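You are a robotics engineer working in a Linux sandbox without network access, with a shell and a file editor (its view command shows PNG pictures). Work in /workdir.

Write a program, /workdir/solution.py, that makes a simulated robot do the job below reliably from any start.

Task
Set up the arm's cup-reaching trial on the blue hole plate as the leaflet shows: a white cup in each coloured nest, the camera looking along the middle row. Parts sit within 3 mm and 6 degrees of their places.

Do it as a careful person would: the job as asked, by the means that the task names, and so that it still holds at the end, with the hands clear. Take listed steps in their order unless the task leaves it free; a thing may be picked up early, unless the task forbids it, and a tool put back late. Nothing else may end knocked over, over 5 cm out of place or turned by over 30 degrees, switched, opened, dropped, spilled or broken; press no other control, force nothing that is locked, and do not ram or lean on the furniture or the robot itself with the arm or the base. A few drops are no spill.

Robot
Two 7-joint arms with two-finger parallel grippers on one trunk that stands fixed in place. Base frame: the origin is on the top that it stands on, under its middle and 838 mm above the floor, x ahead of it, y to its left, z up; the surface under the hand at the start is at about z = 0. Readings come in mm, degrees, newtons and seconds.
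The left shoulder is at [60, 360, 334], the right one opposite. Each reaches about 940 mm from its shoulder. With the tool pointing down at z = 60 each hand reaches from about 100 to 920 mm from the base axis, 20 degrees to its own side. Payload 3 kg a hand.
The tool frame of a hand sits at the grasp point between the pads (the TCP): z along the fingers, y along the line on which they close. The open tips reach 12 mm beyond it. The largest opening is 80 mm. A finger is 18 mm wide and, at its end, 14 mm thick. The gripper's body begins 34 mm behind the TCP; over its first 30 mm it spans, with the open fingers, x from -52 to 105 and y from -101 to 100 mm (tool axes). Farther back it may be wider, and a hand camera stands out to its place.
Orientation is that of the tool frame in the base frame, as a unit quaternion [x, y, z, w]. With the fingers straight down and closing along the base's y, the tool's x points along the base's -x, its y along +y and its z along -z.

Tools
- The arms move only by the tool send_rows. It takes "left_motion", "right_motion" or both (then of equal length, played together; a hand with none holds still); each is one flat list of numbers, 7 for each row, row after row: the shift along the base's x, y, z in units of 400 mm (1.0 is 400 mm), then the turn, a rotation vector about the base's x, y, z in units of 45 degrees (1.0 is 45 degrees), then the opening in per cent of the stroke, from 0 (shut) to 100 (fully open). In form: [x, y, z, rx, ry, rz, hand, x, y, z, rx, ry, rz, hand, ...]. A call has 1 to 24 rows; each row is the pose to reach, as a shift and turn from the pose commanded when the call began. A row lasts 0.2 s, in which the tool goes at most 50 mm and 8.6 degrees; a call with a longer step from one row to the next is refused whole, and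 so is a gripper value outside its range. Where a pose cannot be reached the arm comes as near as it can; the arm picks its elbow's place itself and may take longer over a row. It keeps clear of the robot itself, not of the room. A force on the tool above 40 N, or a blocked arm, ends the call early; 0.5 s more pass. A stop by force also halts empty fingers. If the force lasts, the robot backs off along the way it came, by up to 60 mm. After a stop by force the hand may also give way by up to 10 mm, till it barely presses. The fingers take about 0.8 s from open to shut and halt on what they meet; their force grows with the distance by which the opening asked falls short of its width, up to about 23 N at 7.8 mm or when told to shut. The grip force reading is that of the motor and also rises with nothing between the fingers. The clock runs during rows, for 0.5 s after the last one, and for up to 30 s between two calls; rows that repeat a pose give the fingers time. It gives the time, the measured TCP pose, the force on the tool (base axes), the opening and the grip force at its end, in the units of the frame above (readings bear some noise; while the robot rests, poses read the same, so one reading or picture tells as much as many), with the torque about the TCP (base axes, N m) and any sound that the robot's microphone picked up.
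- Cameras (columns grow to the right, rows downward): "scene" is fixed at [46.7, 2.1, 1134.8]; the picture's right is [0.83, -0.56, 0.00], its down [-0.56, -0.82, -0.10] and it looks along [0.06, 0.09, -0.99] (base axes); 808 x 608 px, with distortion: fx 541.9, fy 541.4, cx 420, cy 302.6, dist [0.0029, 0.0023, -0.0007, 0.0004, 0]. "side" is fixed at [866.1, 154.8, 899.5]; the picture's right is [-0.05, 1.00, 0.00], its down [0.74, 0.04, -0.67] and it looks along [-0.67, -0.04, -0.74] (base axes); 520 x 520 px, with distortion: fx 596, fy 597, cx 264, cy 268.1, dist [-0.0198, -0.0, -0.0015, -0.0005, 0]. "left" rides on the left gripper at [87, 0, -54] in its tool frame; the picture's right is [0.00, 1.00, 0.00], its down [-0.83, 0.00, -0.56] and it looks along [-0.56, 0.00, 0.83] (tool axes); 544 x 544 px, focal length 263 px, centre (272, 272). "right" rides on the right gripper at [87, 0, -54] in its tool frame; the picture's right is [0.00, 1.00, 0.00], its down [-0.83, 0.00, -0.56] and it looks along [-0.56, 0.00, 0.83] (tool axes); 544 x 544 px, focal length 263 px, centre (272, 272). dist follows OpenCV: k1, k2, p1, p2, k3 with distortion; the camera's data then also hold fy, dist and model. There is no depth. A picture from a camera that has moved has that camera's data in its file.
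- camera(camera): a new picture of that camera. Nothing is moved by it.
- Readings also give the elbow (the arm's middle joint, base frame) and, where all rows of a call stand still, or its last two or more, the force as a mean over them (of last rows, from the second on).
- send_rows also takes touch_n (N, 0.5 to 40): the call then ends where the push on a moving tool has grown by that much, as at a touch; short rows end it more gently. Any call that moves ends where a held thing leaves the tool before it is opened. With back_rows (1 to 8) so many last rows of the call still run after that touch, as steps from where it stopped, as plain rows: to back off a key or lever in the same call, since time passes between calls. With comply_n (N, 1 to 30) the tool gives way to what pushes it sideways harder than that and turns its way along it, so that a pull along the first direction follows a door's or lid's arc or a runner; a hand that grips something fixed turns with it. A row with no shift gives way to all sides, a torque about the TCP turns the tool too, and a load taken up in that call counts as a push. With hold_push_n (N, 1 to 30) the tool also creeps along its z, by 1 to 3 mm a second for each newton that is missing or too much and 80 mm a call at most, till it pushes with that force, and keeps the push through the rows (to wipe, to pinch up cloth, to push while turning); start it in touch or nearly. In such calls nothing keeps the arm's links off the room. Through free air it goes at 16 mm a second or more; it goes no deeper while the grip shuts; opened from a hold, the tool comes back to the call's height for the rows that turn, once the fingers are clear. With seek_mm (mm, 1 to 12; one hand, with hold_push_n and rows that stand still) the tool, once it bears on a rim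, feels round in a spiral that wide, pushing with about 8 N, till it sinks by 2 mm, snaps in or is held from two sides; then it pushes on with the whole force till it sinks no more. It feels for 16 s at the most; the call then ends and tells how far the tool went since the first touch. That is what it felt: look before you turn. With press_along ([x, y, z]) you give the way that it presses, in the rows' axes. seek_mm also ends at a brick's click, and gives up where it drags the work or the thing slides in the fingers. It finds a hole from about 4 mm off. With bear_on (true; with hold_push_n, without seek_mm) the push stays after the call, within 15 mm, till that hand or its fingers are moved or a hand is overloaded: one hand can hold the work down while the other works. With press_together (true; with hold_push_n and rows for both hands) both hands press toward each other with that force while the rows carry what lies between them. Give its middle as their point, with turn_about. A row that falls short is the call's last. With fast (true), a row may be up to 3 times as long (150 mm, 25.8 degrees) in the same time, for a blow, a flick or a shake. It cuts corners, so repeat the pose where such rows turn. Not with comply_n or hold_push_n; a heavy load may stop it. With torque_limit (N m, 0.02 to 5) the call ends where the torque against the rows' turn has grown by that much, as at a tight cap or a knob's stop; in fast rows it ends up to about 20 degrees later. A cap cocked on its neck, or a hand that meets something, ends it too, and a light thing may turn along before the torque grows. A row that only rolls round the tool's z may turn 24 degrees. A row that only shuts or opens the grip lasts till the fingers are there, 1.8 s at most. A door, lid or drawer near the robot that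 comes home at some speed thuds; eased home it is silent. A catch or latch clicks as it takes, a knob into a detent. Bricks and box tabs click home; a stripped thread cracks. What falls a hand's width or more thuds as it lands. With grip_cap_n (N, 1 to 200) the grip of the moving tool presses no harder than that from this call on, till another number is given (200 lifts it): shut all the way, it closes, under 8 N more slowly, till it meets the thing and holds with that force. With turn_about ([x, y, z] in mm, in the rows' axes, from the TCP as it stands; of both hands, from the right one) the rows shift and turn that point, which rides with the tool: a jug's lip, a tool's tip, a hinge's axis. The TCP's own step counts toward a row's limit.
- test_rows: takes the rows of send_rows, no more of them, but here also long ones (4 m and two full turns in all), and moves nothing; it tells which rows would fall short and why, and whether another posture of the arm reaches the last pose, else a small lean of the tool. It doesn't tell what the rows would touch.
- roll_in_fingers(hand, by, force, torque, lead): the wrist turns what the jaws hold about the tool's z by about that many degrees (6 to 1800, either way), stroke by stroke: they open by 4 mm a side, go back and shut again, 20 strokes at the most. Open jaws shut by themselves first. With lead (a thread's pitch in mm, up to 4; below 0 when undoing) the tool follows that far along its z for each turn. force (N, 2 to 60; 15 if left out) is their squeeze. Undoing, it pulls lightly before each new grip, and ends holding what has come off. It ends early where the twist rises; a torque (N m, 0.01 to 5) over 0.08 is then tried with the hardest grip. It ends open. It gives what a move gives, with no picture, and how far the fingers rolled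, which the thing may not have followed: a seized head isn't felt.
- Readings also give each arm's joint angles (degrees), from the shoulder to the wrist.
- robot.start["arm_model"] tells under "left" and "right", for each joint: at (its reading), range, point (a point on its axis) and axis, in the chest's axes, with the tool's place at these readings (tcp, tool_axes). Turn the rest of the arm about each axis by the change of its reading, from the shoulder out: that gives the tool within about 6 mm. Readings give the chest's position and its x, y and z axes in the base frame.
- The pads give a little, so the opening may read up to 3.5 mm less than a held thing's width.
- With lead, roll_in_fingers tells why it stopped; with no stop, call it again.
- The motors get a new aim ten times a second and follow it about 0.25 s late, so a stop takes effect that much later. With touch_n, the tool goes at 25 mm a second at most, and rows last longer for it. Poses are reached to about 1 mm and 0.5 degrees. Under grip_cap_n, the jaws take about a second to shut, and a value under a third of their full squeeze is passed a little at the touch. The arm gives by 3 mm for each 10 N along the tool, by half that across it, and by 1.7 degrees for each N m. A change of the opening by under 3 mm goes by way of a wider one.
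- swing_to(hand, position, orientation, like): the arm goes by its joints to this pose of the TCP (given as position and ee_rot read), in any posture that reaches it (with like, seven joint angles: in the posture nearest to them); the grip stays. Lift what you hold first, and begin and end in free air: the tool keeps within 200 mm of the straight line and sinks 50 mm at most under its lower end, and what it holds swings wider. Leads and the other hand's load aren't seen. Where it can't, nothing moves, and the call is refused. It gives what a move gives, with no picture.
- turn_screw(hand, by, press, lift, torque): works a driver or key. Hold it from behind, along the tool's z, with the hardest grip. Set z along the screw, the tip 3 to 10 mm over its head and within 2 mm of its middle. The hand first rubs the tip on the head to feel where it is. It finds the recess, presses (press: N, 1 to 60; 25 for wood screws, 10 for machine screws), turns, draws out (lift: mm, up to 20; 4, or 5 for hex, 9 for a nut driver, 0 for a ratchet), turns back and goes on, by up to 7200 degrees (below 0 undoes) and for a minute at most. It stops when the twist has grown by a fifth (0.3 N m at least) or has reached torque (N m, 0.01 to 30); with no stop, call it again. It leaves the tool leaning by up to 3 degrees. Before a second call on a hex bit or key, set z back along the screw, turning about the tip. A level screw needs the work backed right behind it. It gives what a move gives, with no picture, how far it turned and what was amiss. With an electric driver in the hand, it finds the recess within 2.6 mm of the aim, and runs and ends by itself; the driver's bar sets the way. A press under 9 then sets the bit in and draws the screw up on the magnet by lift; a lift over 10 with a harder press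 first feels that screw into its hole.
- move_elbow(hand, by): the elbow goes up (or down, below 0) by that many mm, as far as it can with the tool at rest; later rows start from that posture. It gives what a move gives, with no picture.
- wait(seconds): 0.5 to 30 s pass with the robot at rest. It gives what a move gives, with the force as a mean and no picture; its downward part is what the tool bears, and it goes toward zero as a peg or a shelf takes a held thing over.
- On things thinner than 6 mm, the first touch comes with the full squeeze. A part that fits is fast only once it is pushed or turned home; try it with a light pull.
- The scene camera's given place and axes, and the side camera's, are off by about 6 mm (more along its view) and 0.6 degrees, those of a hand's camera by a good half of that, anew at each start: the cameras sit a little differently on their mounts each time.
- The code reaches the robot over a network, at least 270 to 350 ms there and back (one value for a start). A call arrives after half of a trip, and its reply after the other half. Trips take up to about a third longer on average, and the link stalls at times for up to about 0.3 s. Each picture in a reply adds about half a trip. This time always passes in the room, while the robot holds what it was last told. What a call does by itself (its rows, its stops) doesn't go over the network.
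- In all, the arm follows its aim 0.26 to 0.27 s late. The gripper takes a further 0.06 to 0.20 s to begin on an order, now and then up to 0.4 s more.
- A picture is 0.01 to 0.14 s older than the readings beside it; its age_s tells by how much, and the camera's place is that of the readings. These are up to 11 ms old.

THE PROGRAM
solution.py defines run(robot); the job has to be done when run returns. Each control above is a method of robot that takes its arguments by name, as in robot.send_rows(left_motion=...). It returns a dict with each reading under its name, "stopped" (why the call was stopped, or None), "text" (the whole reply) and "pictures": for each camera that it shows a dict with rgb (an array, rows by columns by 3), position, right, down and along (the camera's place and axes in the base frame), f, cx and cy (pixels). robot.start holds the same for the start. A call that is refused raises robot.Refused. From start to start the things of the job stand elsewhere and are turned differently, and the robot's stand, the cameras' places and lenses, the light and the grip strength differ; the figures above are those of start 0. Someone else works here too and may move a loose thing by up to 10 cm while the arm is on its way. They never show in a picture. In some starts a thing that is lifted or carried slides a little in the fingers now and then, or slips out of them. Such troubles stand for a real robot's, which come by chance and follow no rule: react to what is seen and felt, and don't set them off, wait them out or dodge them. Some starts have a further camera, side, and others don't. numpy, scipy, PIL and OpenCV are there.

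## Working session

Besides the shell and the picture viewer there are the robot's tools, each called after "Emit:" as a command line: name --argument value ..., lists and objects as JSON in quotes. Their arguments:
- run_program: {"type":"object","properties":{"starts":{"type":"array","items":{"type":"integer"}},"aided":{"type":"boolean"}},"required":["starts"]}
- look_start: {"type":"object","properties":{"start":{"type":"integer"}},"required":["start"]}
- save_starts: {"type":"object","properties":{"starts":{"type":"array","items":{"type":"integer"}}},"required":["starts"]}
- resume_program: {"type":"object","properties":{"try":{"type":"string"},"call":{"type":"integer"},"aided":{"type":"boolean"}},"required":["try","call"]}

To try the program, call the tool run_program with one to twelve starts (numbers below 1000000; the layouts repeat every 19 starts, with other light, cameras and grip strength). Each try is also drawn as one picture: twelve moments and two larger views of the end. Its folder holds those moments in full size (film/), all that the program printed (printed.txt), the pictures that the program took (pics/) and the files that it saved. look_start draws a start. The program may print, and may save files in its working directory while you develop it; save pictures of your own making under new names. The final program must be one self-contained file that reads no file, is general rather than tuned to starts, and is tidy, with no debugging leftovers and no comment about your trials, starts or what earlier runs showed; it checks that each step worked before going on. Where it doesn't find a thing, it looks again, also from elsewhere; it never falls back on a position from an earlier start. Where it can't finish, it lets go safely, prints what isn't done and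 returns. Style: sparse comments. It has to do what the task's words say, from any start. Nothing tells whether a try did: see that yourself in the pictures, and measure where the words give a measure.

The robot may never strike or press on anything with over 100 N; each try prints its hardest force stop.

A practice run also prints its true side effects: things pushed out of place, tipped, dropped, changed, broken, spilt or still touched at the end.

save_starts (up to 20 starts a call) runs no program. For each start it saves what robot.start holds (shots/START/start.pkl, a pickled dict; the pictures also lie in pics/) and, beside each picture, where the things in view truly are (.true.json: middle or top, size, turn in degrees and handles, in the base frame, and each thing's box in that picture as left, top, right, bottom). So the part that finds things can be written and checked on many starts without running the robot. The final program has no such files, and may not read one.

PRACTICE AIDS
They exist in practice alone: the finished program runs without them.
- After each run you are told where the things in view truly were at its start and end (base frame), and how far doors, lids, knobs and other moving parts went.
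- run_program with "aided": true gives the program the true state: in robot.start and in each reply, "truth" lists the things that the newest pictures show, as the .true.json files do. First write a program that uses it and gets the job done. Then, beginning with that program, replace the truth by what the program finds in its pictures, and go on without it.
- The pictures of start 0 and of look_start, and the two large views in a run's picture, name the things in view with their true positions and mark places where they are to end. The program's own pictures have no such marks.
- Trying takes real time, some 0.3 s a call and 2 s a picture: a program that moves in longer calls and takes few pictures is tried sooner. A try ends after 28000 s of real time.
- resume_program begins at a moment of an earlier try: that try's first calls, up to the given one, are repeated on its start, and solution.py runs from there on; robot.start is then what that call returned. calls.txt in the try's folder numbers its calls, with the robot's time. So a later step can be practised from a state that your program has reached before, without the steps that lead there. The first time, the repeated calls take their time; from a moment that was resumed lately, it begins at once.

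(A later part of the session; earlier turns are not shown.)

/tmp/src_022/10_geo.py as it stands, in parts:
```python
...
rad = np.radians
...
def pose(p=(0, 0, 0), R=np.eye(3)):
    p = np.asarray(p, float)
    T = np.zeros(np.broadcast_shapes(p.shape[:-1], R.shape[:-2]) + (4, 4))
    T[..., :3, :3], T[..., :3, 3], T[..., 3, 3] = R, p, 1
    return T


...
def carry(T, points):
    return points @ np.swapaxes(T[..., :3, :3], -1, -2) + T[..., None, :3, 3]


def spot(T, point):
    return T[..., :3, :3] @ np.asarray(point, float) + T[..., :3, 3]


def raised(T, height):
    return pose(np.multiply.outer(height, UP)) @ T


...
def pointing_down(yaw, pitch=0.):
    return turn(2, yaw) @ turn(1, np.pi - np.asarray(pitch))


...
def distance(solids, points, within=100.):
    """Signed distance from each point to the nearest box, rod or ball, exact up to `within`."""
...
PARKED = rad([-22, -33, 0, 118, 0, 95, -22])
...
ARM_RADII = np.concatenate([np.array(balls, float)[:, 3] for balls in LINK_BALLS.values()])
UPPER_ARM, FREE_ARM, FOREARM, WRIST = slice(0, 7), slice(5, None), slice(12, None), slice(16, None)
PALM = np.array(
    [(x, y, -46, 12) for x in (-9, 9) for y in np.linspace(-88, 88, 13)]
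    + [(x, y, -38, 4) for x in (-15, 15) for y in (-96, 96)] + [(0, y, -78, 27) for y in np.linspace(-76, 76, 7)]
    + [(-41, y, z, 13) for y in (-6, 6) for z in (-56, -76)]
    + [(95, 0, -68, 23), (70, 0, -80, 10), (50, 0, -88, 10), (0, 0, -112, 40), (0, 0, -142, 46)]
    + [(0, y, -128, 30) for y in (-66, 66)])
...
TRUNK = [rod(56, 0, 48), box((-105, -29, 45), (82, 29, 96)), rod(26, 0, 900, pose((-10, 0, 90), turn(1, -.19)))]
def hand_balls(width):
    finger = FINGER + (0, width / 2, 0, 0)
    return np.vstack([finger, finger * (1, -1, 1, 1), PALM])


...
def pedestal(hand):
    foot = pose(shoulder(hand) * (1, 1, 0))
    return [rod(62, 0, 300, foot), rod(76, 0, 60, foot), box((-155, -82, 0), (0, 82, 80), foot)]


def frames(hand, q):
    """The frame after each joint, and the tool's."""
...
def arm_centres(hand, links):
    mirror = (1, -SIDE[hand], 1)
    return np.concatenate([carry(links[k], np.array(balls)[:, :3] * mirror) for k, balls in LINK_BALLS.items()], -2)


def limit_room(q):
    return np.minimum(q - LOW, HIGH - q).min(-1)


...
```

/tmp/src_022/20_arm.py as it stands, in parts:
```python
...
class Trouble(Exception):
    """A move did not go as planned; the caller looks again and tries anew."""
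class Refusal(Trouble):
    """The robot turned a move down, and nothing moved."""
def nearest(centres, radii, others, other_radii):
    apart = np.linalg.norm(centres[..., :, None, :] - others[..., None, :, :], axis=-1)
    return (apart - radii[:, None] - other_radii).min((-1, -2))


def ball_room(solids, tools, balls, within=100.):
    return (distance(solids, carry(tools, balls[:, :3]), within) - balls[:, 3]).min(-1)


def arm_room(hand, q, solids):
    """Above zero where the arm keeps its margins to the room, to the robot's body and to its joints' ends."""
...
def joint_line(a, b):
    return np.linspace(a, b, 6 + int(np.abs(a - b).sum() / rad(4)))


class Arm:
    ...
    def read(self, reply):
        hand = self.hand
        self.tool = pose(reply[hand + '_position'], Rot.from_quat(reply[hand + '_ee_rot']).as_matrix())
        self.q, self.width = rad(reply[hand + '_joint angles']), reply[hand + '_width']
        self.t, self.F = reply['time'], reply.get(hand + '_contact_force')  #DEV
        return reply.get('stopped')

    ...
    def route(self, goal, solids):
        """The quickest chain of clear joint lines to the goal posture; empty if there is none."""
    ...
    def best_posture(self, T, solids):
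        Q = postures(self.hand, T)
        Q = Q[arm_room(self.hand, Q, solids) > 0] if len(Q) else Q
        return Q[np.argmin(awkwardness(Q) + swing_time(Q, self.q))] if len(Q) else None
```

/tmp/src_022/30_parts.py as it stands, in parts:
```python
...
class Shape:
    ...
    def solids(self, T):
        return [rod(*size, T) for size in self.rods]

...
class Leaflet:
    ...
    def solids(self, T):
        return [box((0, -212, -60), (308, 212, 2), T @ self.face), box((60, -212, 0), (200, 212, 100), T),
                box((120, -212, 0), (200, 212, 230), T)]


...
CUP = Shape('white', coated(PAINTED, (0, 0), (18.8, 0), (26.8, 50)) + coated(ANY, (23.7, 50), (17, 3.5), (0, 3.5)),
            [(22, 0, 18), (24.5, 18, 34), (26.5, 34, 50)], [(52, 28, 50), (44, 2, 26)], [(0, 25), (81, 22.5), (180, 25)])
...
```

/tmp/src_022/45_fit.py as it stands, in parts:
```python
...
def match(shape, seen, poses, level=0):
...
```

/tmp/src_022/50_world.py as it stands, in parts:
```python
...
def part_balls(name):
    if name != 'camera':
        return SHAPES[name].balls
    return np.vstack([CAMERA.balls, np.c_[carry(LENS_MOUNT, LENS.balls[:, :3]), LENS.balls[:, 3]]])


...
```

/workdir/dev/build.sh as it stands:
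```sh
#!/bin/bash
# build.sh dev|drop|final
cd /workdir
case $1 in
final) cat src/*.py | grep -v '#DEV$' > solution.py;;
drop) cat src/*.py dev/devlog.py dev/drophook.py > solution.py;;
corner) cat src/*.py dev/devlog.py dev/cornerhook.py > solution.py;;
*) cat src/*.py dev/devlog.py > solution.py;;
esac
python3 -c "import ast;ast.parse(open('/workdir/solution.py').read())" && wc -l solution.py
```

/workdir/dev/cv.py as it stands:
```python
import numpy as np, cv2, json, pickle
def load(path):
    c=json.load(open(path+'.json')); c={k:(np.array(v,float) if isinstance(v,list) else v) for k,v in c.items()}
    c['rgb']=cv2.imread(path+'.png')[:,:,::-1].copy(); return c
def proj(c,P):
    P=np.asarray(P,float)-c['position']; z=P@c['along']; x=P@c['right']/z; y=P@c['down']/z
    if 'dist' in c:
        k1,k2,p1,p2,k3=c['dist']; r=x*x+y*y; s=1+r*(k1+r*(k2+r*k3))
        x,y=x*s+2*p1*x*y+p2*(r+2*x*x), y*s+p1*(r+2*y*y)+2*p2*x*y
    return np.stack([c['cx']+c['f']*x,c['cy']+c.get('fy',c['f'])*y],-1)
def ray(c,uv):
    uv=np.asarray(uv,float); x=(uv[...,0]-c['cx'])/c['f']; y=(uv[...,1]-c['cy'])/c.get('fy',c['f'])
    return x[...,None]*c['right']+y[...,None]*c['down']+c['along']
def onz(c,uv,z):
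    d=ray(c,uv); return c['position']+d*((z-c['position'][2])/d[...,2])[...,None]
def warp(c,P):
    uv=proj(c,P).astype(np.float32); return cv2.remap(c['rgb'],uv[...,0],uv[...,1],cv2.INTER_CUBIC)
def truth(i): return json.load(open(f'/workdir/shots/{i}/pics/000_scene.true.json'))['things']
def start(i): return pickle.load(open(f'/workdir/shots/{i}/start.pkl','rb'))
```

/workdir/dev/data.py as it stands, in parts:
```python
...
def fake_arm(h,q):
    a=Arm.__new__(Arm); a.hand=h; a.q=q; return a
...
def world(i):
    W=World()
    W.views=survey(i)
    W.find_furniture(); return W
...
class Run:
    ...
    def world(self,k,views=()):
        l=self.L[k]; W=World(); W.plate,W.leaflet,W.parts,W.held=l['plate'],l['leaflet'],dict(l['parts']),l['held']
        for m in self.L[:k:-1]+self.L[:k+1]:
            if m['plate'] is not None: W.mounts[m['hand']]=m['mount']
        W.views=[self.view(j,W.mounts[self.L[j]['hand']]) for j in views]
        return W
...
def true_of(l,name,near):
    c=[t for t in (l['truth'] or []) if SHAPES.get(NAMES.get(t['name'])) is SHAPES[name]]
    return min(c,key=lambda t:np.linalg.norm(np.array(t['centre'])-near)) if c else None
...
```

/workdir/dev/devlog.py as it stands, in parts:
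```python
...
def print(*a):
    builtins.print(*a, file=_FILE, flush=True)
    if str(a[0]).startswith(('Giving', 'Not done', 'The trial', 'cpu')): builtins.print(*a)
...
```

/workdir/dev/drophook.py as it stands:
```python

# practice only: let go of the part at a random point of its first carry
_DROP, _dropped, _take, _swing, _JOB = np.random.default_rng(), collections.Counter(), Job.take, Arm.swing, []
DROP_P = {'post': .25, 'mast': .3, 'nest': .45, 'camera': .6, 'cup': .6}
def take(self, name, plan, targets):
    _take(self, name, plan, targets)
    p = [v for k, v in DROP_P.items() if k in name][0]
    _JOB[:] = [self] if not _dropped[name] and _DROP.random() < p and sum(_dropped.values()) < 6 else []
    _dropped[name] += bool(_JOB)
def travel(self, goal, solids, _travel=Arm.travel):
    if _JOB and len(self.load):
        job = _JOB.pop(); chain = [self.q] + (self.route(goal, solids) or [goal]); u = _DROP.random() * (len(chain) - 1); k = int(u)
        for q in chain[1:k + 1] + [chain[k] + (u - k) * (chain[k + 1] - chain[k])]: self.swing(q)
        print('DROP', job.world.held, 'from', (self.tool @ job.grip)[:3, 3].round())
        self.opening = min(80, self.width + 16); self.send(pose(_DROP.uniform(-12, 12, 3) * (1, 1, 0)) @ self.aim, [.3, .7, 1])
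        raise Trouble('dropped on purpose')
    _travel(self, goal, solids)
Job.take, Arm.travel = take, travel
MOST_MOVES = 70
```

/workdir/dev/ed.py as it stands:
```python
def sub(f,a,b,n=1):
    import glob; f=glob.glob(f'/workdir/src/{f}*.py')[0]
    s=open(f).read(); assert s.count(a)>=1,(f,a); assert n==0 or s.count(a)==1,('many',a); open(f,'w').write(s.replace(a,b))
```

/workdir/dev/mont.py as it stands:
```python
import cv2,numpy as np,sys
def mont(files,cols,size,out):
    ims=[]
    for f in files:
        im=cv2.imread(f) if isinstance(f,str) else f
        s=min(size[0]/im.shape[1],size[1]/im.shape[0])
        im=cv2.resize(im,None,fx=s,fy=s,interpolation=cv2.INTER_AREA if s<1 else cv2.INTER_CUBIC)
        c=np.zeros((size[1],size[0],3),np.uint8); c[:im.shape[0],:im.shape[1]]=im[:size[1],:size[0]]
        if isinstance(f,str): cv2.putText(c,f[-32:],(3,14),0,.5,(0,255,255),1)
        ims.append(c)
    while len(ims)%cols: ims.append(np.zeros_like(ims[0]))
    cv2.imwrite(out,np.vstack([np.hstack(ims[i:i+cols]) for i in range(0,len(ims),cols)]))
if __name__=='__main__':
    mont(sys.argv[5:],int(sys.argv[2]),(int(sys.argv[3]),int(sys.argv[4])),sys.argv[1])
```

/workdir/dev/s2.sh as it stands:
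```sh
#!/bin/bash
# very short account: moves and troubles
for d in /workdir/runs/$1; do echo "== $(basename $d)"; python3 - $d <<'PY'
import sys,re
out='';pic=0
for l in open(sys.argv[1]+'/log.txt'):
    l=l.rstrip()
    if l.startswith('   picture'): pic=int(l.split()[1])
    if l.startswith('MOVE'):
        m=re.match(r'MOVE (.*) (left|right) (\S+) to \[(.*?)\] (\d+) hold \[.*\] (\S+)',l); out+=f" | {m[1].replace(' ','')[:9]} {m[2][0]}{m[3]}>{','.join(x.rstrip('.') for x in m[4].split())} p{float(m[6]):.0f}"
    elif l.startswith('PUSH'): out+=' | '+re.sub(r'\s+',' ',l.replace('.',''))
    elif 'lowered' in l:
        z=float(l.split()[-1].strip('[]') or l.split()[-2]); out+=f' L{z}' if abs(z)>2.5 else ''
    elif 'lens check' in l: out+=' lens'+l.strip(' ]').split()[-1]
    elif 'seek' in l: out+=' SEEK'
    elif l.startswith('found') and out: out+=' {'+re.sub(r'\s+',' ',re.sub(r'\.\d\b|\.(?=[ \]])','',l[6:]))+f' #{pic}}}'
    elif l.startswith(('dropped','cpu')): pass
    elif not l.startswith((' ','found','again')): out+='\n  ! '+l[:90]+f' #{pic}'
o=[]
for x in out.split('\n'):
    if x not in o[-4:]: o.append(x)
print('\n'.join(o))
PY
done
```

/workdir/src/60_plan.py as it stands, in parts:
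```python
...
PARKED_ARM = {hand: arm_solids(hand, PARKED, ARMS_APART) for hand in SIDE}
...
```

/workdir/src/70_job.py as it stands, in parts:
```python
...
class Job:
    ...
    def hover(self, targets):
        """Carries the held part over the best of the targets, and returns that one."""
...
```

```bash
cd /workdir/dev; export OMP_NUM_THREADS=1 OPENBLAS_NUM_THREADS=1; cat > v14.py <<'E'
from data import *
R=Run('024_start140'); W=R.world(12); q=rad([-58,1,110,170,94,68,10.]); h='right'
T=W.parts.pop('medium post'); S=W.solids()+PARKED_ARM['left']
links=frames(h,q); tool=links[7]; print(tool.round(2), np.degrees(R.L[12]['q']))
centres, palm = arm_centres(h, links), carry(links[7], PALM[:, :3])
print([(distance(S, centres[..., FREE_ARM, :]) - ARM_RADII[FREE_ARM]).min(-1) - 10,
        (distance(pedestal(h), centres[..., FOREARM, :]) - ARM_RADII[FOREARM]).min(-1) - 35,
        ball_room(pedestal(h), links[7], PALM) - 45,
        ball_room(TRUNK, links[7], PALM) - 10,
        nearest(palm, PALM[:, 3], centres[..., UPPER_ARM, :], ARM_RADII[UPPER_ARM]) - 50,
        nearest(centres[..., WRIST, :], ARM_RADII[WRIST], centres[..., UPPER_ARM, :], ARM_RADII[UPPER_ARM]) - 22,
        10 * (np.degrees(limit_room(q)) - 2)])
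a=fake_arm(h,q); a.width=a.opening=26; a.refused=[]; a.rng=np.random.default_rng(0); a.tool=tool
grip=np.linalg.inv(tool)@raised(T,75.); B=part_balls('medium post'); a.load=np.c_[carry(grip,B[:,:3]),B[:,3]+1]
print(ball_room(S,tool,np.vstack([hand_balls(26),a.load])))
for goal in (PARKED,a.best_posture(pose((355,-135,302),pointing_down(np.pi,0)),S)):
    for _ in range(3): print([np.degrees(x).round() for x in a.route(goal,S)])
for goal in ([41,-47,12,119,-2,108,95],[12,-14,18,147,-1,98,11]):
    L=joint_line(q,rad(goal)); print(arm_room(h,L,S).round(), ball_room(TRUNK,frames(h,L)[7],PALM).round())
E
python3 v14.py; grep -h -B1 -A1 "REFUSED" ../runs/02[34]*/log.txt | cut -c1-150; cut -c1-220 /tmp/jit.txt | awk '{n=gsub(/:/,":"); if (n>14 || $0 !~ / ok / || $0 !~ /\[\]$/) print}'
```

```text
[[ -0.25   0.72  -0.65  98.79]
 [  0.23   0.7    0.68 -47.44]
 [  0.94   0.01  -0.34 135.6 ]
 [  0.     0.     0.     1.  ]] [-75.7 -31.6 119.8 165.   92.8  97.1  -0.5]
[np.float64(30.0), np.float64(7.0), np.float64(9.0), np.float64(44.0), np.float64(70.68349748942094), np.float64(47.671180828048136), np.float64(19.9999999999998)]
7.60981559753418
[array([-22., -33.,   0., 118.,   0.,  95., -22.])]
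[array([-22., -33.,   0., 118.,   0.,  95., -22.])]
[array([-22., -33.,   0., 118.,   0.,  95., -22.])]
[array([  45.,  -30.,   -8.,  153.,   -5.,   57., -139.])]
[array([  45.,  -30.,   -8.,  153.,   -5.,   57., -139.])]
[array([  45.,  -30.,   -8.,  153.,   -5.,   57., -139.])]
[7. 7. 7. 7. 7. 7. 7. 7. 7. 7. 7. 7. 7. 7. 7. 7. 7. 7. 7. 7. 7. 7. 7. 7. 7. 7. 7. 7. 7. 7. 7. 7. 7. 7. 7. 7. 7. 7. 7. 7. 7. 7. 7. 7. 7. 7. 7. 7. 7. 7. 7. 7. 7. 7. 7. 7. 7. 7. 7. 7. 7. 7. 7.
 7. 7. 7. 7. 7. 7. 7. 7. 7. 7. 7. 7. 7. 7. 7. 7. 7. 7. 7. 7. 7. 7. 7. 7. 7. 7. 7. 7. 7. 7. 7. 7. 7. 7. 7. 7. 7. 7. 7. 7. 7. 7. 7. 7. 7. 7. 7. 7. 7. 7. 7. 7. 7. 7. 7. 7. 7. 7. 7. 7. 7. 7. 7.
 7. 7. 7. 7. 7. 7. 7. 7. 7.] [54. 54. 54. 54. 54. 54. 54. 54. 54. 54. 54. 54. 54. 54. 54. 54. 54. 54. 54. 54. 54. 54. 54. 54. 54. 54. 54. 54. 54. 54. 54. 54. 54. 54. 54. 54. 54. 54. 54. 54. 54. 54. 54. 54. 54. 54. 54.
 54. 54. 54. 54. 54. 54. 54. 54. 54. 54. 54. 54. 54. 54. 54. 54. 54. 54. 54. 54. 54. 54. 54. 54. 54. 54. 54. 54. 54. 54. 54. 54. 54. 54. 54. 54. 54. 54. 54. 54. 54. 54. 54. 54. 54. 54. 54.
 54. 54. 54. 54. 54. 54. 54. 54. 54. 54. 54. 54. 54. 54. 54. 54. 54. 54. 54. 54. 54. 54. 54. 54. 54. 54. 54. 54. 54. 54. 54. 54. 54. 54. 54. 54. 54. 54. 54. 54. 54.]
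[7. 7. 7. 7. 7. 7. 7. 7. 7. 7. 7. 7. 7. 7. 7. 7. 7. 7. 7. 7. 7. 7. 7. 7. 7. 7. 7. 7. 7. 7. 7. 7. 7. 7. 7. 7. 7. 7. 7. 7. 7. 7. 7. 7. 7. 7. 7. 7. 7. 7. 7. 7. 7. 7. 7. 7. 7. 7. 7. 7. 7. 7. 7.
 7. 7. 7. 7. 7. 7. 7. 7. 7. 7. 7. 7. 7. 7. 7. 7. 7. 7. 7. 7. 7. 7. 7. 7.] [54. 54. 54. 54. 54. 54. 54. 54. 54. 54. 54. 54. 54. 54. 54. 54. 54. 54. 54. 54. 54. 54. 54. 54. 54. 54. 54. 54. 54. 54. 54. 54. 54. 54. 54. 54. 54. 54. 54. 54. 54. 54. 54. 54. 54. 54. 54.
 54. 54. 54. 54. 54. 54. 54. 54. 54. 54. 54. 54. 54. 54. 54. 54. 54. 54. 54. 54. 54. 54. 54. 54. 54. 54. 54. 54. 54. 54. 54. 54. 54. 54. 54. 54. 54. 54. 54. 54.]
  91s right rows  at [ 168.5 -115.2   78.5] off [-0.9 -0.5 -0.1] 0.2 w 25.4 F [-0.3, 0.0, -0.9] 
REFUSED [ 58.   3.  13. 160. -15.  46.  -7.] [  39.   30.    9.  111.  -14.   99. -185.]
  96s right swing  at [263.  -83.2 133. ] off [ 0.1 -0.3 -0.3] 0.4 w 25.4 F [0.0, 0.0, -1.2] 
--
no clear way for the right arm
REFUSED [-58.   1. 110. 170.  94.  68.  10.] [ 41. -47.  12. 119.  -2. 108.  95.]
no clear way for the right arm
--
Not done: medium post, short post, mast, red nest, yellow nest, green nest, camera, cup, cup, cup
REFUSED [-58.   1. 110. 170.  94.  68.  10.] [ 12. -14.  18. 147.  -1.  98.  11.]
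  199s right swing  at [ 119.1 -178.5  198.9] off [-159.6  145.3  -96.5] 52.9 w 0.0 F [-0.1, -0.6, 0.1] stopped (right hand): the held thing left the 
--
  86s right rows  at [ 320.4 -167.8  120.9] off [-0.6 -0.7  0.5] 0.1 w 25.3 F [0.4, 0.4, -0.3] 
REFUSED [ 44.  26.   6. 127. -24.  95.  -8.] [  59.   22.   14.  126.  -14.   53. -186.]
  91s right swing  at [282.7 -35.9 112.1] off [ 0.2  0.  -0.2] 0.3 w 25.3 F [0.2, -0.2, -0.3] 
--
  285s left rows  at [171.8  44.7  80.8] off [0.6 0.4 0.3] 0.2 w 24.8 F [-0.9, 0.2, 0.0] 
REFUSED [108.   7. -25. 158. 121.   6.  54.] [100.  24. -21. 132. -28.  25. -74.]
  287s left swing  at [ 186.1 -105.6  130. ] off [ 0.3 -0.2 -0.4] 0.1 w 24.8 F [-0.5, -0.1, 0.0] 
REFUSED [ 99.  10. -24. 144.  78.  25.  49.] [100.  24. -21. 132. -28.  25. -74.]
  291s left swing  at [ 183.8 -130.7  131.4] off [-0.1 -0.   0.1] 0.3 w 24.8 F [-0.1, -0.6, -0.6] 
```

```bash
cd /workdir/dev; export OMP_NUM_THREADS=1 OPENBLAS_NUM_THREADS=1; cat > v15.py <<'E'
from data import *
R=Run('024_start140'); W=R.world(12); q=rad([-58,1,110,170,94,68,10.]); h='right'
T=W.parts.pop('medium post'); S=W.solids()+PARKED_ARM['left']
for goal in ([41,-47,12,119,-2,108,95],[12,-14,18,147,-1,98,11]):
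    L=joint_line(q,rad(goal))[::10]; tools=frames(h,L)[7]
    print('q',np.degrees(L[[0,1,-1]]).round().tolist())
    print('tcp',tools[:,:3,3].round().tolist())
    print('arm',arm_room(h,L,S).round().tolist()); print('trunk',ball_room(TRUNK,tools,PALM).round().tolist())
E
python3 v15.py; echo; wc -l /tmp/jit.txt; grep -c " ok " /tmp/jit.txt; grep -v " ok .*\[\]$" /tmp/jit.txt | cut -c1-260; pgrep -af sim.py
```

```text
q [[-58.0, 1.0, 110.0, 170.0, 94.0, 68.0, 10.0], [-51.0, -3.0, 103.0, 166.0, 87.0, 71.0, 16.0], [38.0, -46.0, 15.0, 121.0, 1.0, 107.0, 92.0]]
tcp [[99.0, -47.0, 136.0], [107.0, -42.0, 138.0], [117.0, -39.0, 144.0], [128.0, -36.0, 154.0], [141.0, -33.0, 169.0], [154.0, -31.0, 191.0], [166.0, -29.0, 219.0], [177.0, -29.0, 255.0], [186.0, -30.0, 298.0], [192.0, -35.0, 347.0], [196.0, -45.0, 402.0], [197.0, -63.0, 460.0], [198.0, -90.0, 519.0], [200.0, -127.0, 575.0]]
arm [7.0, 7.0, 7.0, 7.0, 7.0, 7.0, 7.0, 7.0, 7.0, 7.0, 7.0, 7.0, 7.0, 7.0]
trunk [54.0, 54.0, 54.0, 54.0, 54.0, 54.0, 54.0, 54.0, 54.0, 54.0, 54.0, 54.0, 54.0, 54.0]
q [[-58.0, 1.0, 110.0, 170.0, 94.0, 68.0, 10.0], [-50.0, -1.0, 99.0, 167.0, 83.0, 71.0, 10.0], [7.0, -13.0, 24.0, 149.0, 6.0, 96.0, 11.0]]
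tcp [[99.0, -47.0, 136.0], [104.0, -56.0, 141.0], [112.0, -70.0, 146.0], [125.0, -88.0, 154.0], [142.0, -111.0, 163.0], [164.0, -137.0, 176.0], [189.0, -167.0, 193.0], [218.0, -198.0, 214.0], [250.0, -232.0, 241.0]]
arm [7.0, 7.0, 7.0, 7.0, 7.0, 7.0, 7.0, 7.0, 7.0]
trunk [54.0, 54.0, 54.0, 54.0, 54.0, 54.0, 54.0, 54.0, 54.0]

48 /tmp/jit.txt
48
6429 timeout 5000 python3 sim.py jitter 0 57
```

```bash
cd /workdir/dev; export OMP_NUM_THREADS=1 OPENBLAS_NUM_THREADS=1; python3 - <<'E'
from ed import sub
sub('20','''"""The robot turned a move down, and nothing moved."""''','''"""A move was turned down or had no clear way; nothing was touched."""''')
sub('20',"raise Trouble(f'no clear way for the {self.hand} arm')","raise Refusal(f'no clear way for the {self.hand} arm')")
sub('20',"print('REFUSED', np.degrees(self.q).round(), np.round(arguments.get('like', 0)))","print('REFUSED', np.degrees(self.q).round(), np.round(arguments.get('like', 0)), refusal)")
sub('70',"""            target = self.hover(targets)
            if target is None:
""","""            try:
                target = self.hover(targets)
            except Refusal:
                continue
            if target is None:
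""")
sub('50',"abs(twist[2]) < rad(3))","abs(twist[2]) < rad(3.25))")
E
sleep 240; wc -l /tmp/jit.txt; grep -v " ok .*\[\]$" /tmp/jit.txt | cut -c1-260; awk '{n=gsub(/:/,":"); if (n>14) print}' /tmp/jit.txt | cut -c1-260; pgrep -af sim.py; ./build.sh dev
```

```text
54 /tmp/jit.txt
6429 timeout 5000 python3 sim.py jitter 0 57
1816 solution.py
```

Emit:
run_program --starts '[139,159,161,162,163,165]' --aided true

```text
start 139: the program ran to its end; ended at 543 s after 237 calls; force stops 0; side effects: none; picture: runs/025_start139/film.png
truly, at the start (base frame, mm): short post middle [119.0, -136.0, 22.0], turned -47.0 degrees; red cup nest middle [124.0, -17.0, 15.0], turned 160.0 degrees; white trial cup middle [98.0, 185.0, 25.0], turned -5.0 degrees; medium post middle [23.0, -127.0, 35.0], turned -89.0 degrees; yellow cup nest middle [424.0, 10.0, 15.0], turned 104.0 degrees; white trial cup middle [340.0, 335.0, 25.0], turned 1.0 degrees; tall post middle [99.0, 67.0, 47.0], turned -85.0 degrees; green cup nest middle [317.0, 189.0, 15.0], turned -75.0 degrees; white trial cup middle [429.0, 324.0, 25.0], turned -40.0 degrees; camera mast middle [415.0, -215.0, 69.0], turned -90.0 degrees; white trial camera middle [412.0, 235.0, 43.0], turned -90.0 degrees; leaflet middle [624.0, 1.0, 133.0], turned -89.0 degrees
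truly, at the end (base frame, mm): short post middle [255.0, -45.0, 26.0], turned -47.0 degrees; red cup nest middle [255.0, -46.0, 49.0], turned 130.0 degrees; white trial cup middle [255.0, -46.0, 79.0], turned -36.0 degrees; medium post middle [365.0, 10.0, 39.0], turned -30.0 degrees; yellow cup nest middle [365.0, 11.0, 74.0], turned 116.0 degrees; white trial cup middle [365.0, -100.0, 129.0], turned -29.0 degrees; tall post middle [365.0, -100.0, 51.0], turned -145.0 degrees; green cup nest middle [365.0, -100.0, 99.0], turned -104.0 degrees; white trial cup middle [366.0, 9.0, 104.0], turned -55.0 degrees; camera mast middle [310.0, 120.0, 69.0], turned -75.0 degrees; white trial camera middle [310.0, 117.0, 158.0], turned -2.0 degrees
truly, parts that move: tester lid clamp turns from 0 (shut) to 90 (open) degrees: 90 at the start, 90 to 90 on the way, 90 at the end; tester lid turns from 0 (shut) to 100 (open) degrees: -0 at the start, -0 to -0 on the way, -0 at the end; sprung pin bed slides from 0 (shut) to 1 (open) mm: -0 at the start, -0 to -0 on the way, -0 at the end
The trial is set up.
cpu 123

start 159: the program ran to its end; ended at 561 s after 241 calls; force stops 0; side effects: none; picture: runs/025_start159/film.png
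truly, at the start (base frame, mm): short post middle [332.0, -314.0, 22.0], turned 121.0 degrees; red cup nest middle [323.0, 309.0, 15.0], turned 114.0 degrees; white trial cup middle [105.0, 208.0, 25.0], turned 47.0 degrees; medium post middle [91.0, -48.0, 35.0], turned 171.0 degrees; yellow cup nest middle [162.0, 48.0, 15.0], turned 108.0 degrees; white trial cup middle [491.0, 318.0, 25.0], turned 176.0 degrees; tall post middle [433.0, -135.0, 47.0], turned 11.0 degrees; green cup nest middle [196.0, -43.0, 14.0], turned 55.0 degrees; white trial cup middle [407.0, 355.0, 25.0], turned -20.0 degrees; camera mast middle [415.0, -215.0, 69.0], turned -90.0 degrees; white trial camera middle [445.0, -47.0, 24.0], turned 80.0 degrees; leaflet middle [577.0, 13.0, 133.0], turned -91.0 degrees; cell camera head middle [877.0, 431.0, 123.0], turned to 0.0 degrees (shut -90.0, open 90.0); cell camera lens middle [898.0, 405.0, 132.0], turned to -0.1 degrees (shut -15.0, open 60.0); cell camera middle [876.0, 451.0, 87.0], turned -90.0 degrees; camera lead middle [802.0, 521.0, 19.0]
truly, at the end (base frame, mm): short post middle [255.0, -45.0, 26.0], turned 135.0 degrees; red cup nest middle [255.0, -45.0, 49.0], turned 83.0 degrees; white trial cup middle [256.0, -45.0, 79.0], turned 92.0 degrees; medium post middle [365.0, 10.0, 39.0], turned 171.0 degrees; yellow cup nest middle [365.0, 10.0, 74.0], turned 33.0 degrees; white trial cup middle [364.0, 11.0, 104.0], turned 161.0 degrees; tall post middle [365.0, -100.0, 51.0], turned -19.0 degrees; green cup nest middle [365.0, -100.0, 99.0], turned -5.0 degrees; white trial cup middle [365.0, -99.0, 129.0], turned -35.0 degrees; camera mast middle [310.0, 120.0, 69.0], turned -45.0 degrees; white trial camera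 middle [310.0, 117.0, 158.0], turned -2.0 degrees
truly, parts that move: cell camera head turns from -90 (shut) to 90 (open) degrees: 0 at the start, 0 to 0 on the way, 0 at the end; cell camera lens turns from -15 (shut) to 60 (open) degrees: -0.1 at the start, -0.1 to -0.1 on the way, -0.1 at the end; tester lid clamp turns from 0 (shut) to 90 (open) degrees: 90 at the start, 90 to 90 on the way, 90 at the end; tester lid turns from 0 (shut) to 100 (open) degrees: -0 at the start, -0 to -0 on the way, -0 at the end
The trial is set up.
cpu 113

start 161: the program ran to its end; ended at 528 s after 242 calls; force stops 0; side effects: none; picture: runs/025_start161/film.png
truly, at the start (base frame, mm): short post middle [183.0, 63.0, 22.0], turned -141.0 degrees; red cup nest middle [431.0, 81.0, 15.0], turned 148.0 degrees; white trial cup middle [169.0, 149.0, 25.0], turned -98.0 degrees; medium post middle [433.0, -9.0, 35.0], turned -139.0 degrees; yellow cup nest middle [307.0, 199.0, 14.0], turned 156.0 degrees; white trial cup middle [269.0, 347.0, 25.0], turned -66.0 degrees; tall post middle [319.0, -174.0, 47.0], turned 52.0 degrees; green cup nest middle [53.0, 149.0, 15.0], turned -92.0 degrees; white trial cup middle [480.0, 305.0, 25.0], turned 31.0 degrees; camera mast middle [415.0, -215.0, 69.0], turned -90.0 degrees; white trial camera middle [386.0, 185.0, 29.0], turned -179.0 degrees; leaflet middle [620.0, -47.0, 133.0], turned -81.0 degrees; cell camera head middle [877.0, 431.0, 123.0], turned to 0.0 degrees (shut -90.0, open 90.0); cell camera lens middle [898.0, 405.0, 132.0], turned to -0.1 degrees (shut -15.0, open 60.0); camera lead middle [802.0, 521.0, 19.0]; cell camera middle [876.0, 451.0, 87.0], turned -90.0 degrees
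truly, at the end (base frame, mm): short post middle [255.0, -45.0, 26.0], turned -96.0 degrees; red cup nest middle [255.0, -46.0, 49.0], turned 103.0 degrees; white trial cup middle [255.0, -46.0, 79.0], turned -113.0 degrees; medium post middle [365.0, 10.0, 39.0], turned -110.0 degrees; yellow cup nest middle [365.0, 10.0, 74.0], turned 108.0 degrees; white trial cup middle [366.0, -100.0, 129.0], turned -50.0 degrees; tall post middle [365.0, -100.0, 51.0], turned 98.0 degrees; green cup nest middle [365.0, -100.0, 99.0], turned 133.0 degrees; white trial cup middle [365.0, 11.0, 104.0], turned 16.0 degrees; camera mast middle [310.0, 120.0, 69.0], turned -75.0 degrees; white trial camera middle [310.0, 117.0, 158.0], turned 3.0 degrees
truly, parts that move: cell camera head turns from -90 (shut) to 90 (open) degrees: 0 at the start, 0 to 0 on the way, 0 at the end; cell camera lens turns from -15 (shut) to 60 (open) degrees: -0.1 at the start, -0.1 to -0.1 on the way, -0.1 at the end; tester lid clamp turns from 0 (shut) to 90 (open) degrees: 90 at the start, 90 to 90 on the way, 90 at the end; tester lid turns from 0 (shut) to 100 (open) degrees: -0 at the start, -0 to -0 on the way, -0 at the end; sprung pin bed slides from 0 (shut) to 1 (open) mm: -0 at the start, -0 to -0 on the way, -0 at the end
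The trial is set up.
cpu 102

start 162: the program ran to its end; ended at 582 s after 252 calls; force stops 0; side effects: none; picture: runs/025_start162/film.png
truly, at the start (base frame, mm): short post middle [180.0, -39.0, 13.0], turned 87.0 degrees; red cup nest middle [264.0, 168.0, 14.0], turned -158.0 degrees; white trial cup middle [250.0, 320.0, 25.0], turned -159.0 degrees; medium post middle [235.0, -289.0, 35.0], turned -1.0 degrees; yellow cup nest middle [126.0, 72.0, 15.0], turned -46.0 degrees; white trial cup middle [402.0, 330.0, 25.0], turned 23.0 degrees; tall post middle [447.0, -63.0, 13.0], turned -96.0 degrees; green cup nest middle [141.0, -109.0, 15.0], turned 164.0 degrees; white trial cup middle [374.0, 187.0, 25.0], turned -63.0 degrees; camera mast middle [415.0, -215.0, 69.0], turned -90.0 degrees; white trial camera middle [517.0, 367.0, 39.0], turned 123.0 degrees; leaflet middle [616.0, -64.0, 133.0], turned -81.0 degrees; cell camera head middle [877.0, 431.0, 123.0], turned to 0.0 degrees (shut -90.0, open 90.0); camera lead middle [802.0, 521.0, 19.0]; cell camera lens middle [898.0, 406.0, 132.0], turned to -0.1 degrees (shut -15.0, open 60.0); cell camera middle [876.0, 452.0, 87.0], turned -90.0 degrees
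truly, at the end (base frame, mm): short post middle [255.0, -45.0, 26.0], turned 164.0 degrees; red cup nest middle [255.0, -46.0, 49.0], turned 20.0 degrees; white trial cup middle [364.0, -100.0, 129.0], turned -129.0 degrees; medium post middle [365.0, 10.0, 39.0], turned 59.0 degrees; yellow cup nest middle [365.0, 10.0, 74.0], turned -136.0 degrees; white trial cup middle [365.0, 9.0, 104.0], turned -6.0 degrees; tall post middle [365.0, -100.0, 51.0], turned 57.0 degrees; green cup nest middle [365.0, -100.0, 99.0], turned 86.0 degrees; white trial cup middle [255.0, -46.0, 79.0], turned -123.0 degrees; camera mast middle [310.0, 120.0, 69.0], turned -45.0 degrees; white trial camera middle [310.0, 117.0, 158.0], turned 1.0 degrees
truly, parts that move: cell camera head turns from -90 (shut) to 90 (open) degrees: 0 at the start, 0 to 0 on the way, 0 at the end; cell camera lens turns from -15 (shut) to 60 (open) degrees: -0.1 at the start, -0.1 to -0.1 on the way, -0.1 at the end; tester lid clamp turns from 0 (shut) to 90 (open) degrees: 90 at the start, 90 to 90 on the way, 90 at the end; tester lid turns from 0 (shut) to 100 (open) degrees: -0 at the start, -0 to -0 on the way, -0 at the end; sprung pin bed slides from 0 (shut) to 1 (open) mm: -0 at the start, -0 to -0 on the way, -0 at the end
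The trial is set up.
cpu 143

start 163: the program ran to its end; ended at 760 s after 324 calls; force stops 0; side effects: none; picture: runs/025_start163/film.png
truly, at the start (base frame, mm): short post middle [448.0, -105.0, 22.0], turned 76.0 degrees; red cup nest middle [427.0, 127.0, 15.0], turned -61.0 degrees; white trial cup middle [243.0, 306.0, 25.0], turned -5.0 degrees; medium post middle [277.0, -285.0, 35.0], turned 46.0 degrees; yellow cup nest middle [339.0, 177.0, 14.0], turned 73.0 degrees; white trial cup middle [348.0, 285.0, 25.0], turned -36.0 degrees; tall post middle [176.0, -72.0, 47.0], turned -14.0 degrees; green cup nest middle [108.0, 79.0, 15.0], turned 90.0 degrees; white trial cup middle [475.0, 331.0, 25.0], turned -113.0 degrees; camera mast middle [415.0, -215.0, 69.0], turned -90.0 degrees; white trial camera middle [179.0, 128.0, 21.0], turned -86.0 degrees; leaflet middle [605.0, -8.0, 133.0], turned -86.0 degrees; cell camera head middle [877.0, 431.0, 123.0], turned to 0.0 degrees (shut -90.0, open 90.0); camera lead middle [802.0, 521.0, 19.0]; cell camera lens middle [898.0, 405.0, 132.0], turned to -0.1 degrees (shut -15.0, open 60.0)
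truly, at the end (base frame, mm): short post middle [255.0, -45.0, 26.0], turned 123.0 degrees; red cup nest middle [255.0, -45.0, 49.0], turned -91.0 degrees; white trial cup middle [255.0, -44.0, 79.0], turned 101.0 degrees; medium post middle [365.0, 10.0, 39.0], turned 75.0 degrees; yellow cup nest middle [365.0, 10.0, 74.0], turned 171.0 degrees; white trial cup middle [367.0, -100.0, 129.0], turned -2.0 degrees; tall post middle [365.0, -100.0, 51.0], turned 47.0 degrees; green cup nest middle [365.0, -100.0, 99.0], turned -15.0 degrees; white trial cup middle [364.0, 10.0, 104.0], turned -173.0 degrees; camera mast middle [310.0, 120.0, 69.0], turned -76.0 degrees; white trial camera middle [310.0, 117.0, 158.0], turned 2.0 degrees
truly, parts that move: cell camera head turns from -90 (shut) to 90 (open) degrees: 0 at the start, 0 to 0 on the way, 0 at the end; cell camera lens turns from -15 (shut) to 60 (open) degrees: -0.1 at the start, -0.1 to -0.1 on the way, -0.1 at the end; tester lid clamp turns from 0 (shut) to 90 (open) degrees: 90 at the start, 90 to 90 on the way, 90 at the end; tester lid turns from 0 (shut) to 100 (open) degrees: -0 at the start, -0 to -0 on the way, -0 at the end; sprung pin bed slides from 0 (shut) to 1 (open) mm: -0 at the start, -0 to -0 on the way, -0 at the end
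The trial is set up.
cpu 194

start 165: the program ran to its end; ended at 554 s after 244 calls; force stops 0; side effects: none; picture: runs/025_start165/film.png
truly, at the start (base frame, mm): short post middle [164.0, -265.0, 22.0], turned 15.0 degrees; red cup nest middle [311.0, 199.0, 14.0], turned 104.0 degrees; white trial cup middle [229.0, 347.0, 25.0], turned 69.0 degrees; medium post middle [445.0, 75.0, 35.0], turned 21.0 degrees; yellow cup nest middle [161.0, 52.0, 15.0], turned -52.0 degrees; white trial cup middle [110.0, 229.0, 25.0], turned 169.0 degrees; tall post middle [177.0, -19.0, 13.0], turned -97.0 degrees; green cup nest middle [155.0, -124.0, 15.0], turned 27.0 degrees; white trial cup middle [470.0, 329.0, 25.0], turned 165.0 degrees; camera mast middle [415.0, -215.0, 69.0], turned -90.0 degrees; white trial camera middle [421.0, 139.0, 39.0], turned 164.0 degrees; leaflet middle [585.0, -41.0, 133.0], turned -89.0 degrees; cell camera head middle [877.0, 431.0, 123.0], turned to 0.0 degrees (shut -90.0, open 90.0); camera lead middle [802.0, 521.0, 19.0]
truly, at the end (base frame, mm): short post middle [255.0, -45.0, 26.0], turned -45.0 degrees; red cup nest middle [255.0, -45.0, 49.0], turned 102.0 degrees; white trial cup middle [364.0, -98.0, 129.0], turned 22.0 degrees; medium post middle [365.0, 10.0, 39.0], turned 7.0 degrees; yellow cup nest middle [365.0, 10.0, 74.0], turned -127.0 degrees; white trial cup middle [255.0, -45.0, 79.0], turned -71.0 degrees; tall post middle [365.0, -100.0, 51.0], turned -101.0 degrees; green cup nest middle [365.0, -100.0, 99.0], turned 116.0 degrees; white trial cup middle [365.0, 11.0, 104.0], turned 91.0 degrees; camera mast middle [310.0, 120.0, 69.0], turned -75.0 degrees; white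 trial camera middle [310.0, 117.0, 158.0], turned 0.0 degrees
truly, parts that move: cell camera head turns from -90 (shut) to 90 (open) degrees: 0 at the start, 0 to 0 on the way, 0 at the end; tester lid clamp turns from 0 (shut) to 90 (open) degrees: 90 at the start, 90 to 90 on the way, 90 at the end; cell camera lens turns from -15 (shut) to 60 (open) degrees: -0.1 at the start, -0.1 to -0.1 on the way, -0.1 at the end; tester lid turns from 0 (shut) to 100 (open) degrees: -0 at the start, -0 to -0 on the way, -0 at the end; sprung pin bed slides from 0 (shut) to 1 (open) mm: -0 at the start, -0 to -0 on the way, -0 at the end
The trial is set up.
cpu 121
```

```bash
cd /workdir/dev; export OMP_NUM_THREADS=1 OPENBLAS_NUM_THREADS=1; ./s2.sh '025*' | grep -v "trial is set" | cut -c1-700; cat > v16.py <<'E'
from data import *
import re
rows=[]
for d in sorted(sum([glob.glob('/workdir/runs/'+p) for p in sys.argv[1:]],[])):
    if not os.path.exists(d+'/log.pkl'): continue
    L=pickle.load(open(d+'/log.pkl','rb')); lines=open(d+'/log.txt').read().split('\n'); name=None
    num=lambda s:np.array([float(x) for x in re.findall(r'-?\d+\.?\d*',s)])
    for i,l in enumerate(lines):
        if l.startswith('MOVE'): name=re.match(r'MOVE (.*) (left|right)',l)[1]; pitch=float(l.split()[-3])
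        if 'in hand' in l: inh=num(l)[2:5]
        if 'lowered' in l and name.startswith('cup'):
            low=num(l); nxt=lines[i:i+14]
            pk=[int(x.split()[1]) for x in nxt if x.startswith('   picture')]; tr=[num(x.split(name)[1]) for x in nxt if '<--' in x and name in x]
            if not pk or not tr: continue
            e=L[pk[0]]; T=e['parts'][name]
            if T[2,3]<40: continue
            t=true_of(e,name,spot(T,CUP.middle))
            if t is None: continue
            P=np.round((e['plate'][:2,3]-10)/50)*50+10; true_seat=P+np.round((T[:2,3]-P)/55)*55
            err=np.array(t['centre'][:2])-true_seat
            rows.append([*err,*(T[:2,3]-true_seat),*low[:2],*tr[0][1:3],pitch,*inh])
            if np.hypot(*err)>1.9: print(d[-12:],pk[0],'err',err,'seat err',(T[:2,3]-true_seat).round(1),'lowered',low,'found',tr[0],'pitch',pitch,'inhand',inh)
r=np.array(rows); rms=lambda x:np.sqrt((x**2).mean()).round(2)
print(len(r),'err',rms(r[:,:2]),'seat',rms(r[:,2:4]),'lowered',rms(r[:,4:6]),'err-seat-low',rms(r[:,:2]-r[:,2:4]-r[:,4:6]),'err-seat-found',rms(r[:,:2]-r[:,2:4]-r[:,6:8]),'err-seat-mean',rms(r[:,:2]-r[:,2:4]-(r[:,6:8]+r[:,4:6])/2))
print(np.bincount(np.int32(np.hypot(r[:,0],r[:,1])**2)))
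E
python3 v16.py '01[678]_*' '02[2-5]_*'
```

```text
== 025_start139
 | tallpost r1.9>365,-100,4 p10 | mediumpos l3.5>365,10,4 p10 | shortpost l1.2>255,-45,4 p0 | mast l1.2>310,120,4 p0 | rednest l2.2>255,-45,34 p20 | yellownes l1.8>365,10,59 p10
  ! the yellow nest did not come up #24 {yellow nest 0.64 [423 6 14] 0 #33} | yellownes r1.4>365,10,59 p10 | greennest r2.9>365,-100,84 p10 | camera r2.3>310,120,119 p10 lens-2.5 | cup3 r1.2>255,-45,54 p10 | cup1 r1.5>365,10,79 p0 | cup2 r1.3>365,-100,104 p0
== 025_start159
 | tallpost l1.0>365,-100,4 p0 | mediumpos l1.1>365,10,4 p20 | shortpost l1.4>255,-45,4 p0 | mast l1.2>310,120,4 p0 | rednest r2.6>255,-45,34 p0 | yellownes r1.5>365,10,59 p10 | greennest r2.9>365,-100,84 p30
  ! the right arm took another posture #26 | greennest l2.9>365,-100,84 p30 | camera l5.2>310,120,119 p60 lens-58.49 | camera l1.7>310,120,119 p10 lens-1.98 | cup3 r2.7>255,-45,54 p20 | cup1 r1.7>365,10,79 p10 | cup2 r1.7>365,-100,104 p10
== 025_start161
 | tallpost l0.9>364,-100,4 p10 | rednest l1.6>204,-215,4 p0 | mediumpos l0.6>365,10,4 p10 | shortpost l1.6>255,-45,4 p10 | mast l1.2>310,120,4 p0 | rednest l1.6>255,-45,34 p10 | yellownes r5.0>365,10,59 p30 | greennest r2.7>365,-100,84 p0 | camera r3.4>310,120,119 p40 lens2.49 | cup2 r0.8>255,-45,54 p0 | cup1 r1.5>365,10,79 p0 | cup3 r2.0>364,-100,104 p20
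== 025_start162
 | tallpost l1.7>293,10,31 p90 | tallpost l6.0>365,-100,4 p50 | mediumpos l1.5>365,10,4 p10 | shortpost l2.7>288,-365,13 p90 | shortpost r7.0>255,-45,4 p40
  ! REFUSED [-21. -33.  -1. 118.  -0.  95. -22.] [  1.  23.  -2. 135.  -1.  71.  -1.] it found #20 | mast r1.4>310,120,4 p0 | rednest r3.1>255,-45,34 p30 | yellownes r1.5>365,10,59 p10 | greennest r2.0>365,-100,84 p20 | camera l2.7>310,120,119 p10 lens0.5 | cup2 l1.3>255,-45,54 p0 | cup1 l1.5>365,10,79 p0 | cup3 r2.9>365,-100,104 p20
== 025_start163
 | tallpost l0.8>365,-100,4 p0 SEEK | mediumpos l1.0>365,9,4 p10 | shortpost l1.2>255,-46,4 p0 | mast l1.2>310,119,4 p0 | rednest l1.4>255,-46,34 p0 | yellownes r3.4>365,9,59 p30 | greennest r1.6>365,-101,84 p10 | camera r5.8>310,120,119 p60 lens-134.51 | camera l2.6>310,120,119 p10
  ! the camera did not come up #34 {camera 0.62 [178 121 22] 92 #43} | camera r6.2>310,120,119 p60 lens-137. | camera r2.9>310,120,119 p10 lens1.97 | cup2 r1.2>255,-45,54 p0
  ! not where expected: cup 2 #52 {cup 2 0.68 [341 368 25 ] 0 #61} | cup3 r2.6>255,-45,54 p20 | cup1 r1.6>365,10,79 p10 | cup2 r1.6>365,-100,104 p0
== 025_start165
 | tallpost l2.9>278,-50,31 p90 | tallpost l6.1>365,-100,4 p50 | mediumpos l1.1>365,10,4 p10 | shortpost l2.8>255,-45,4 p20 | mast l1.2>310,120,4 p0 | rednest r4.3>255,-45,34 p40 | yellownes r1.6>365,10,59 p10 | greennest l2.3>365,-100,84 p10 | camera l2.2>310,120,119 p0 lens0.01 | cup3 r3.6>255,-45,54 p20 | cup1 r1.5>365,10,79 p10 | cup2 r2.1>365,-100,104 p30 L7.1 L5.9
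s/016_start6 50 err [1. 2.] seat err [0.2 0.1] lowered [-0.4  1.2 -0.2] found [0.63 0.3  1.7  0.  ] pitch 10.0 inhand [ 0.   0.4 -0. ]
s/016_start8 40 err [ 1. -2.] seat err [ 0.1 -0.2] lowered [ 1.  -1.3 -0.5] found [ 0.59  1.1  -1.2   0.  ] pitch 0.0 inhand [-0.   0.1 -0. ]
s/016_start8 46 err [ 1. -2.] seat err [ 0.1 -0.3] lowered [ 0.2 -1.  -0.1] found [ 0.65  0.6  -1.2   0.  ] pitch 0.0 inhand [-0.  0. -0.]
/017_start14 143 err [2. 0.] seat err [ 0.2 -0.1] lowered [ 0.5  0.9 -0.5] found [0.64 1.3  0.1  0.  ] pitch 10.0 inhand [-0.5  0.   0.3]
/017_start14 146 err [ 2. -1.] seat err [ 0.1 -0.1] lowered [ 0.4 -0.3 -0.4] found [ 0.54  0.7  -0.7   0.  ] pitch 10.0 inhand [-0.8 -0.   0.1]
018_start109 53 err [2. 1.] seat err [0.3 0.6] lowered [1.4 0.5 0.7] found [0.68 1.2  0.4  0.  ] pitch 10.0 inhand [-0.9  0.  -0.7]
023_start114 62 err [ 2. -1.] seat err [ 0.3 -0.1] lowered [ 0.5 -0.2 -0.2] found [ 0.65  1.2  -0.8   0.  ] pitch 10.0 inhand [-0.  -0.   4.1]
024_start144 75 err [-2. -1.] seat err [-0.6  0.4] lowered [-0.6 -0.3 -0.3] found [ 0.63 -1.5  -0.4   0.  ] pitch 10.0 inhand [-0.3  0.   0.5]
025_start163 70 err [2. 0.] seat err [-0.1 -0.4] lowered [ 0.9  0.3 -0.1] found [0.63 1.8  0.   0.  ] pitch 0.0 inhand [-0.5 -0.   0.1]Traceback (most recent call last):
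  File "/workdir/dev/v16.py", line 15, in <module>
    e=L[pk[0]]; T=e['parts'][name]
                  ~~~~~~~~~~^^^^^^
KeyError: 'cup 2'
```

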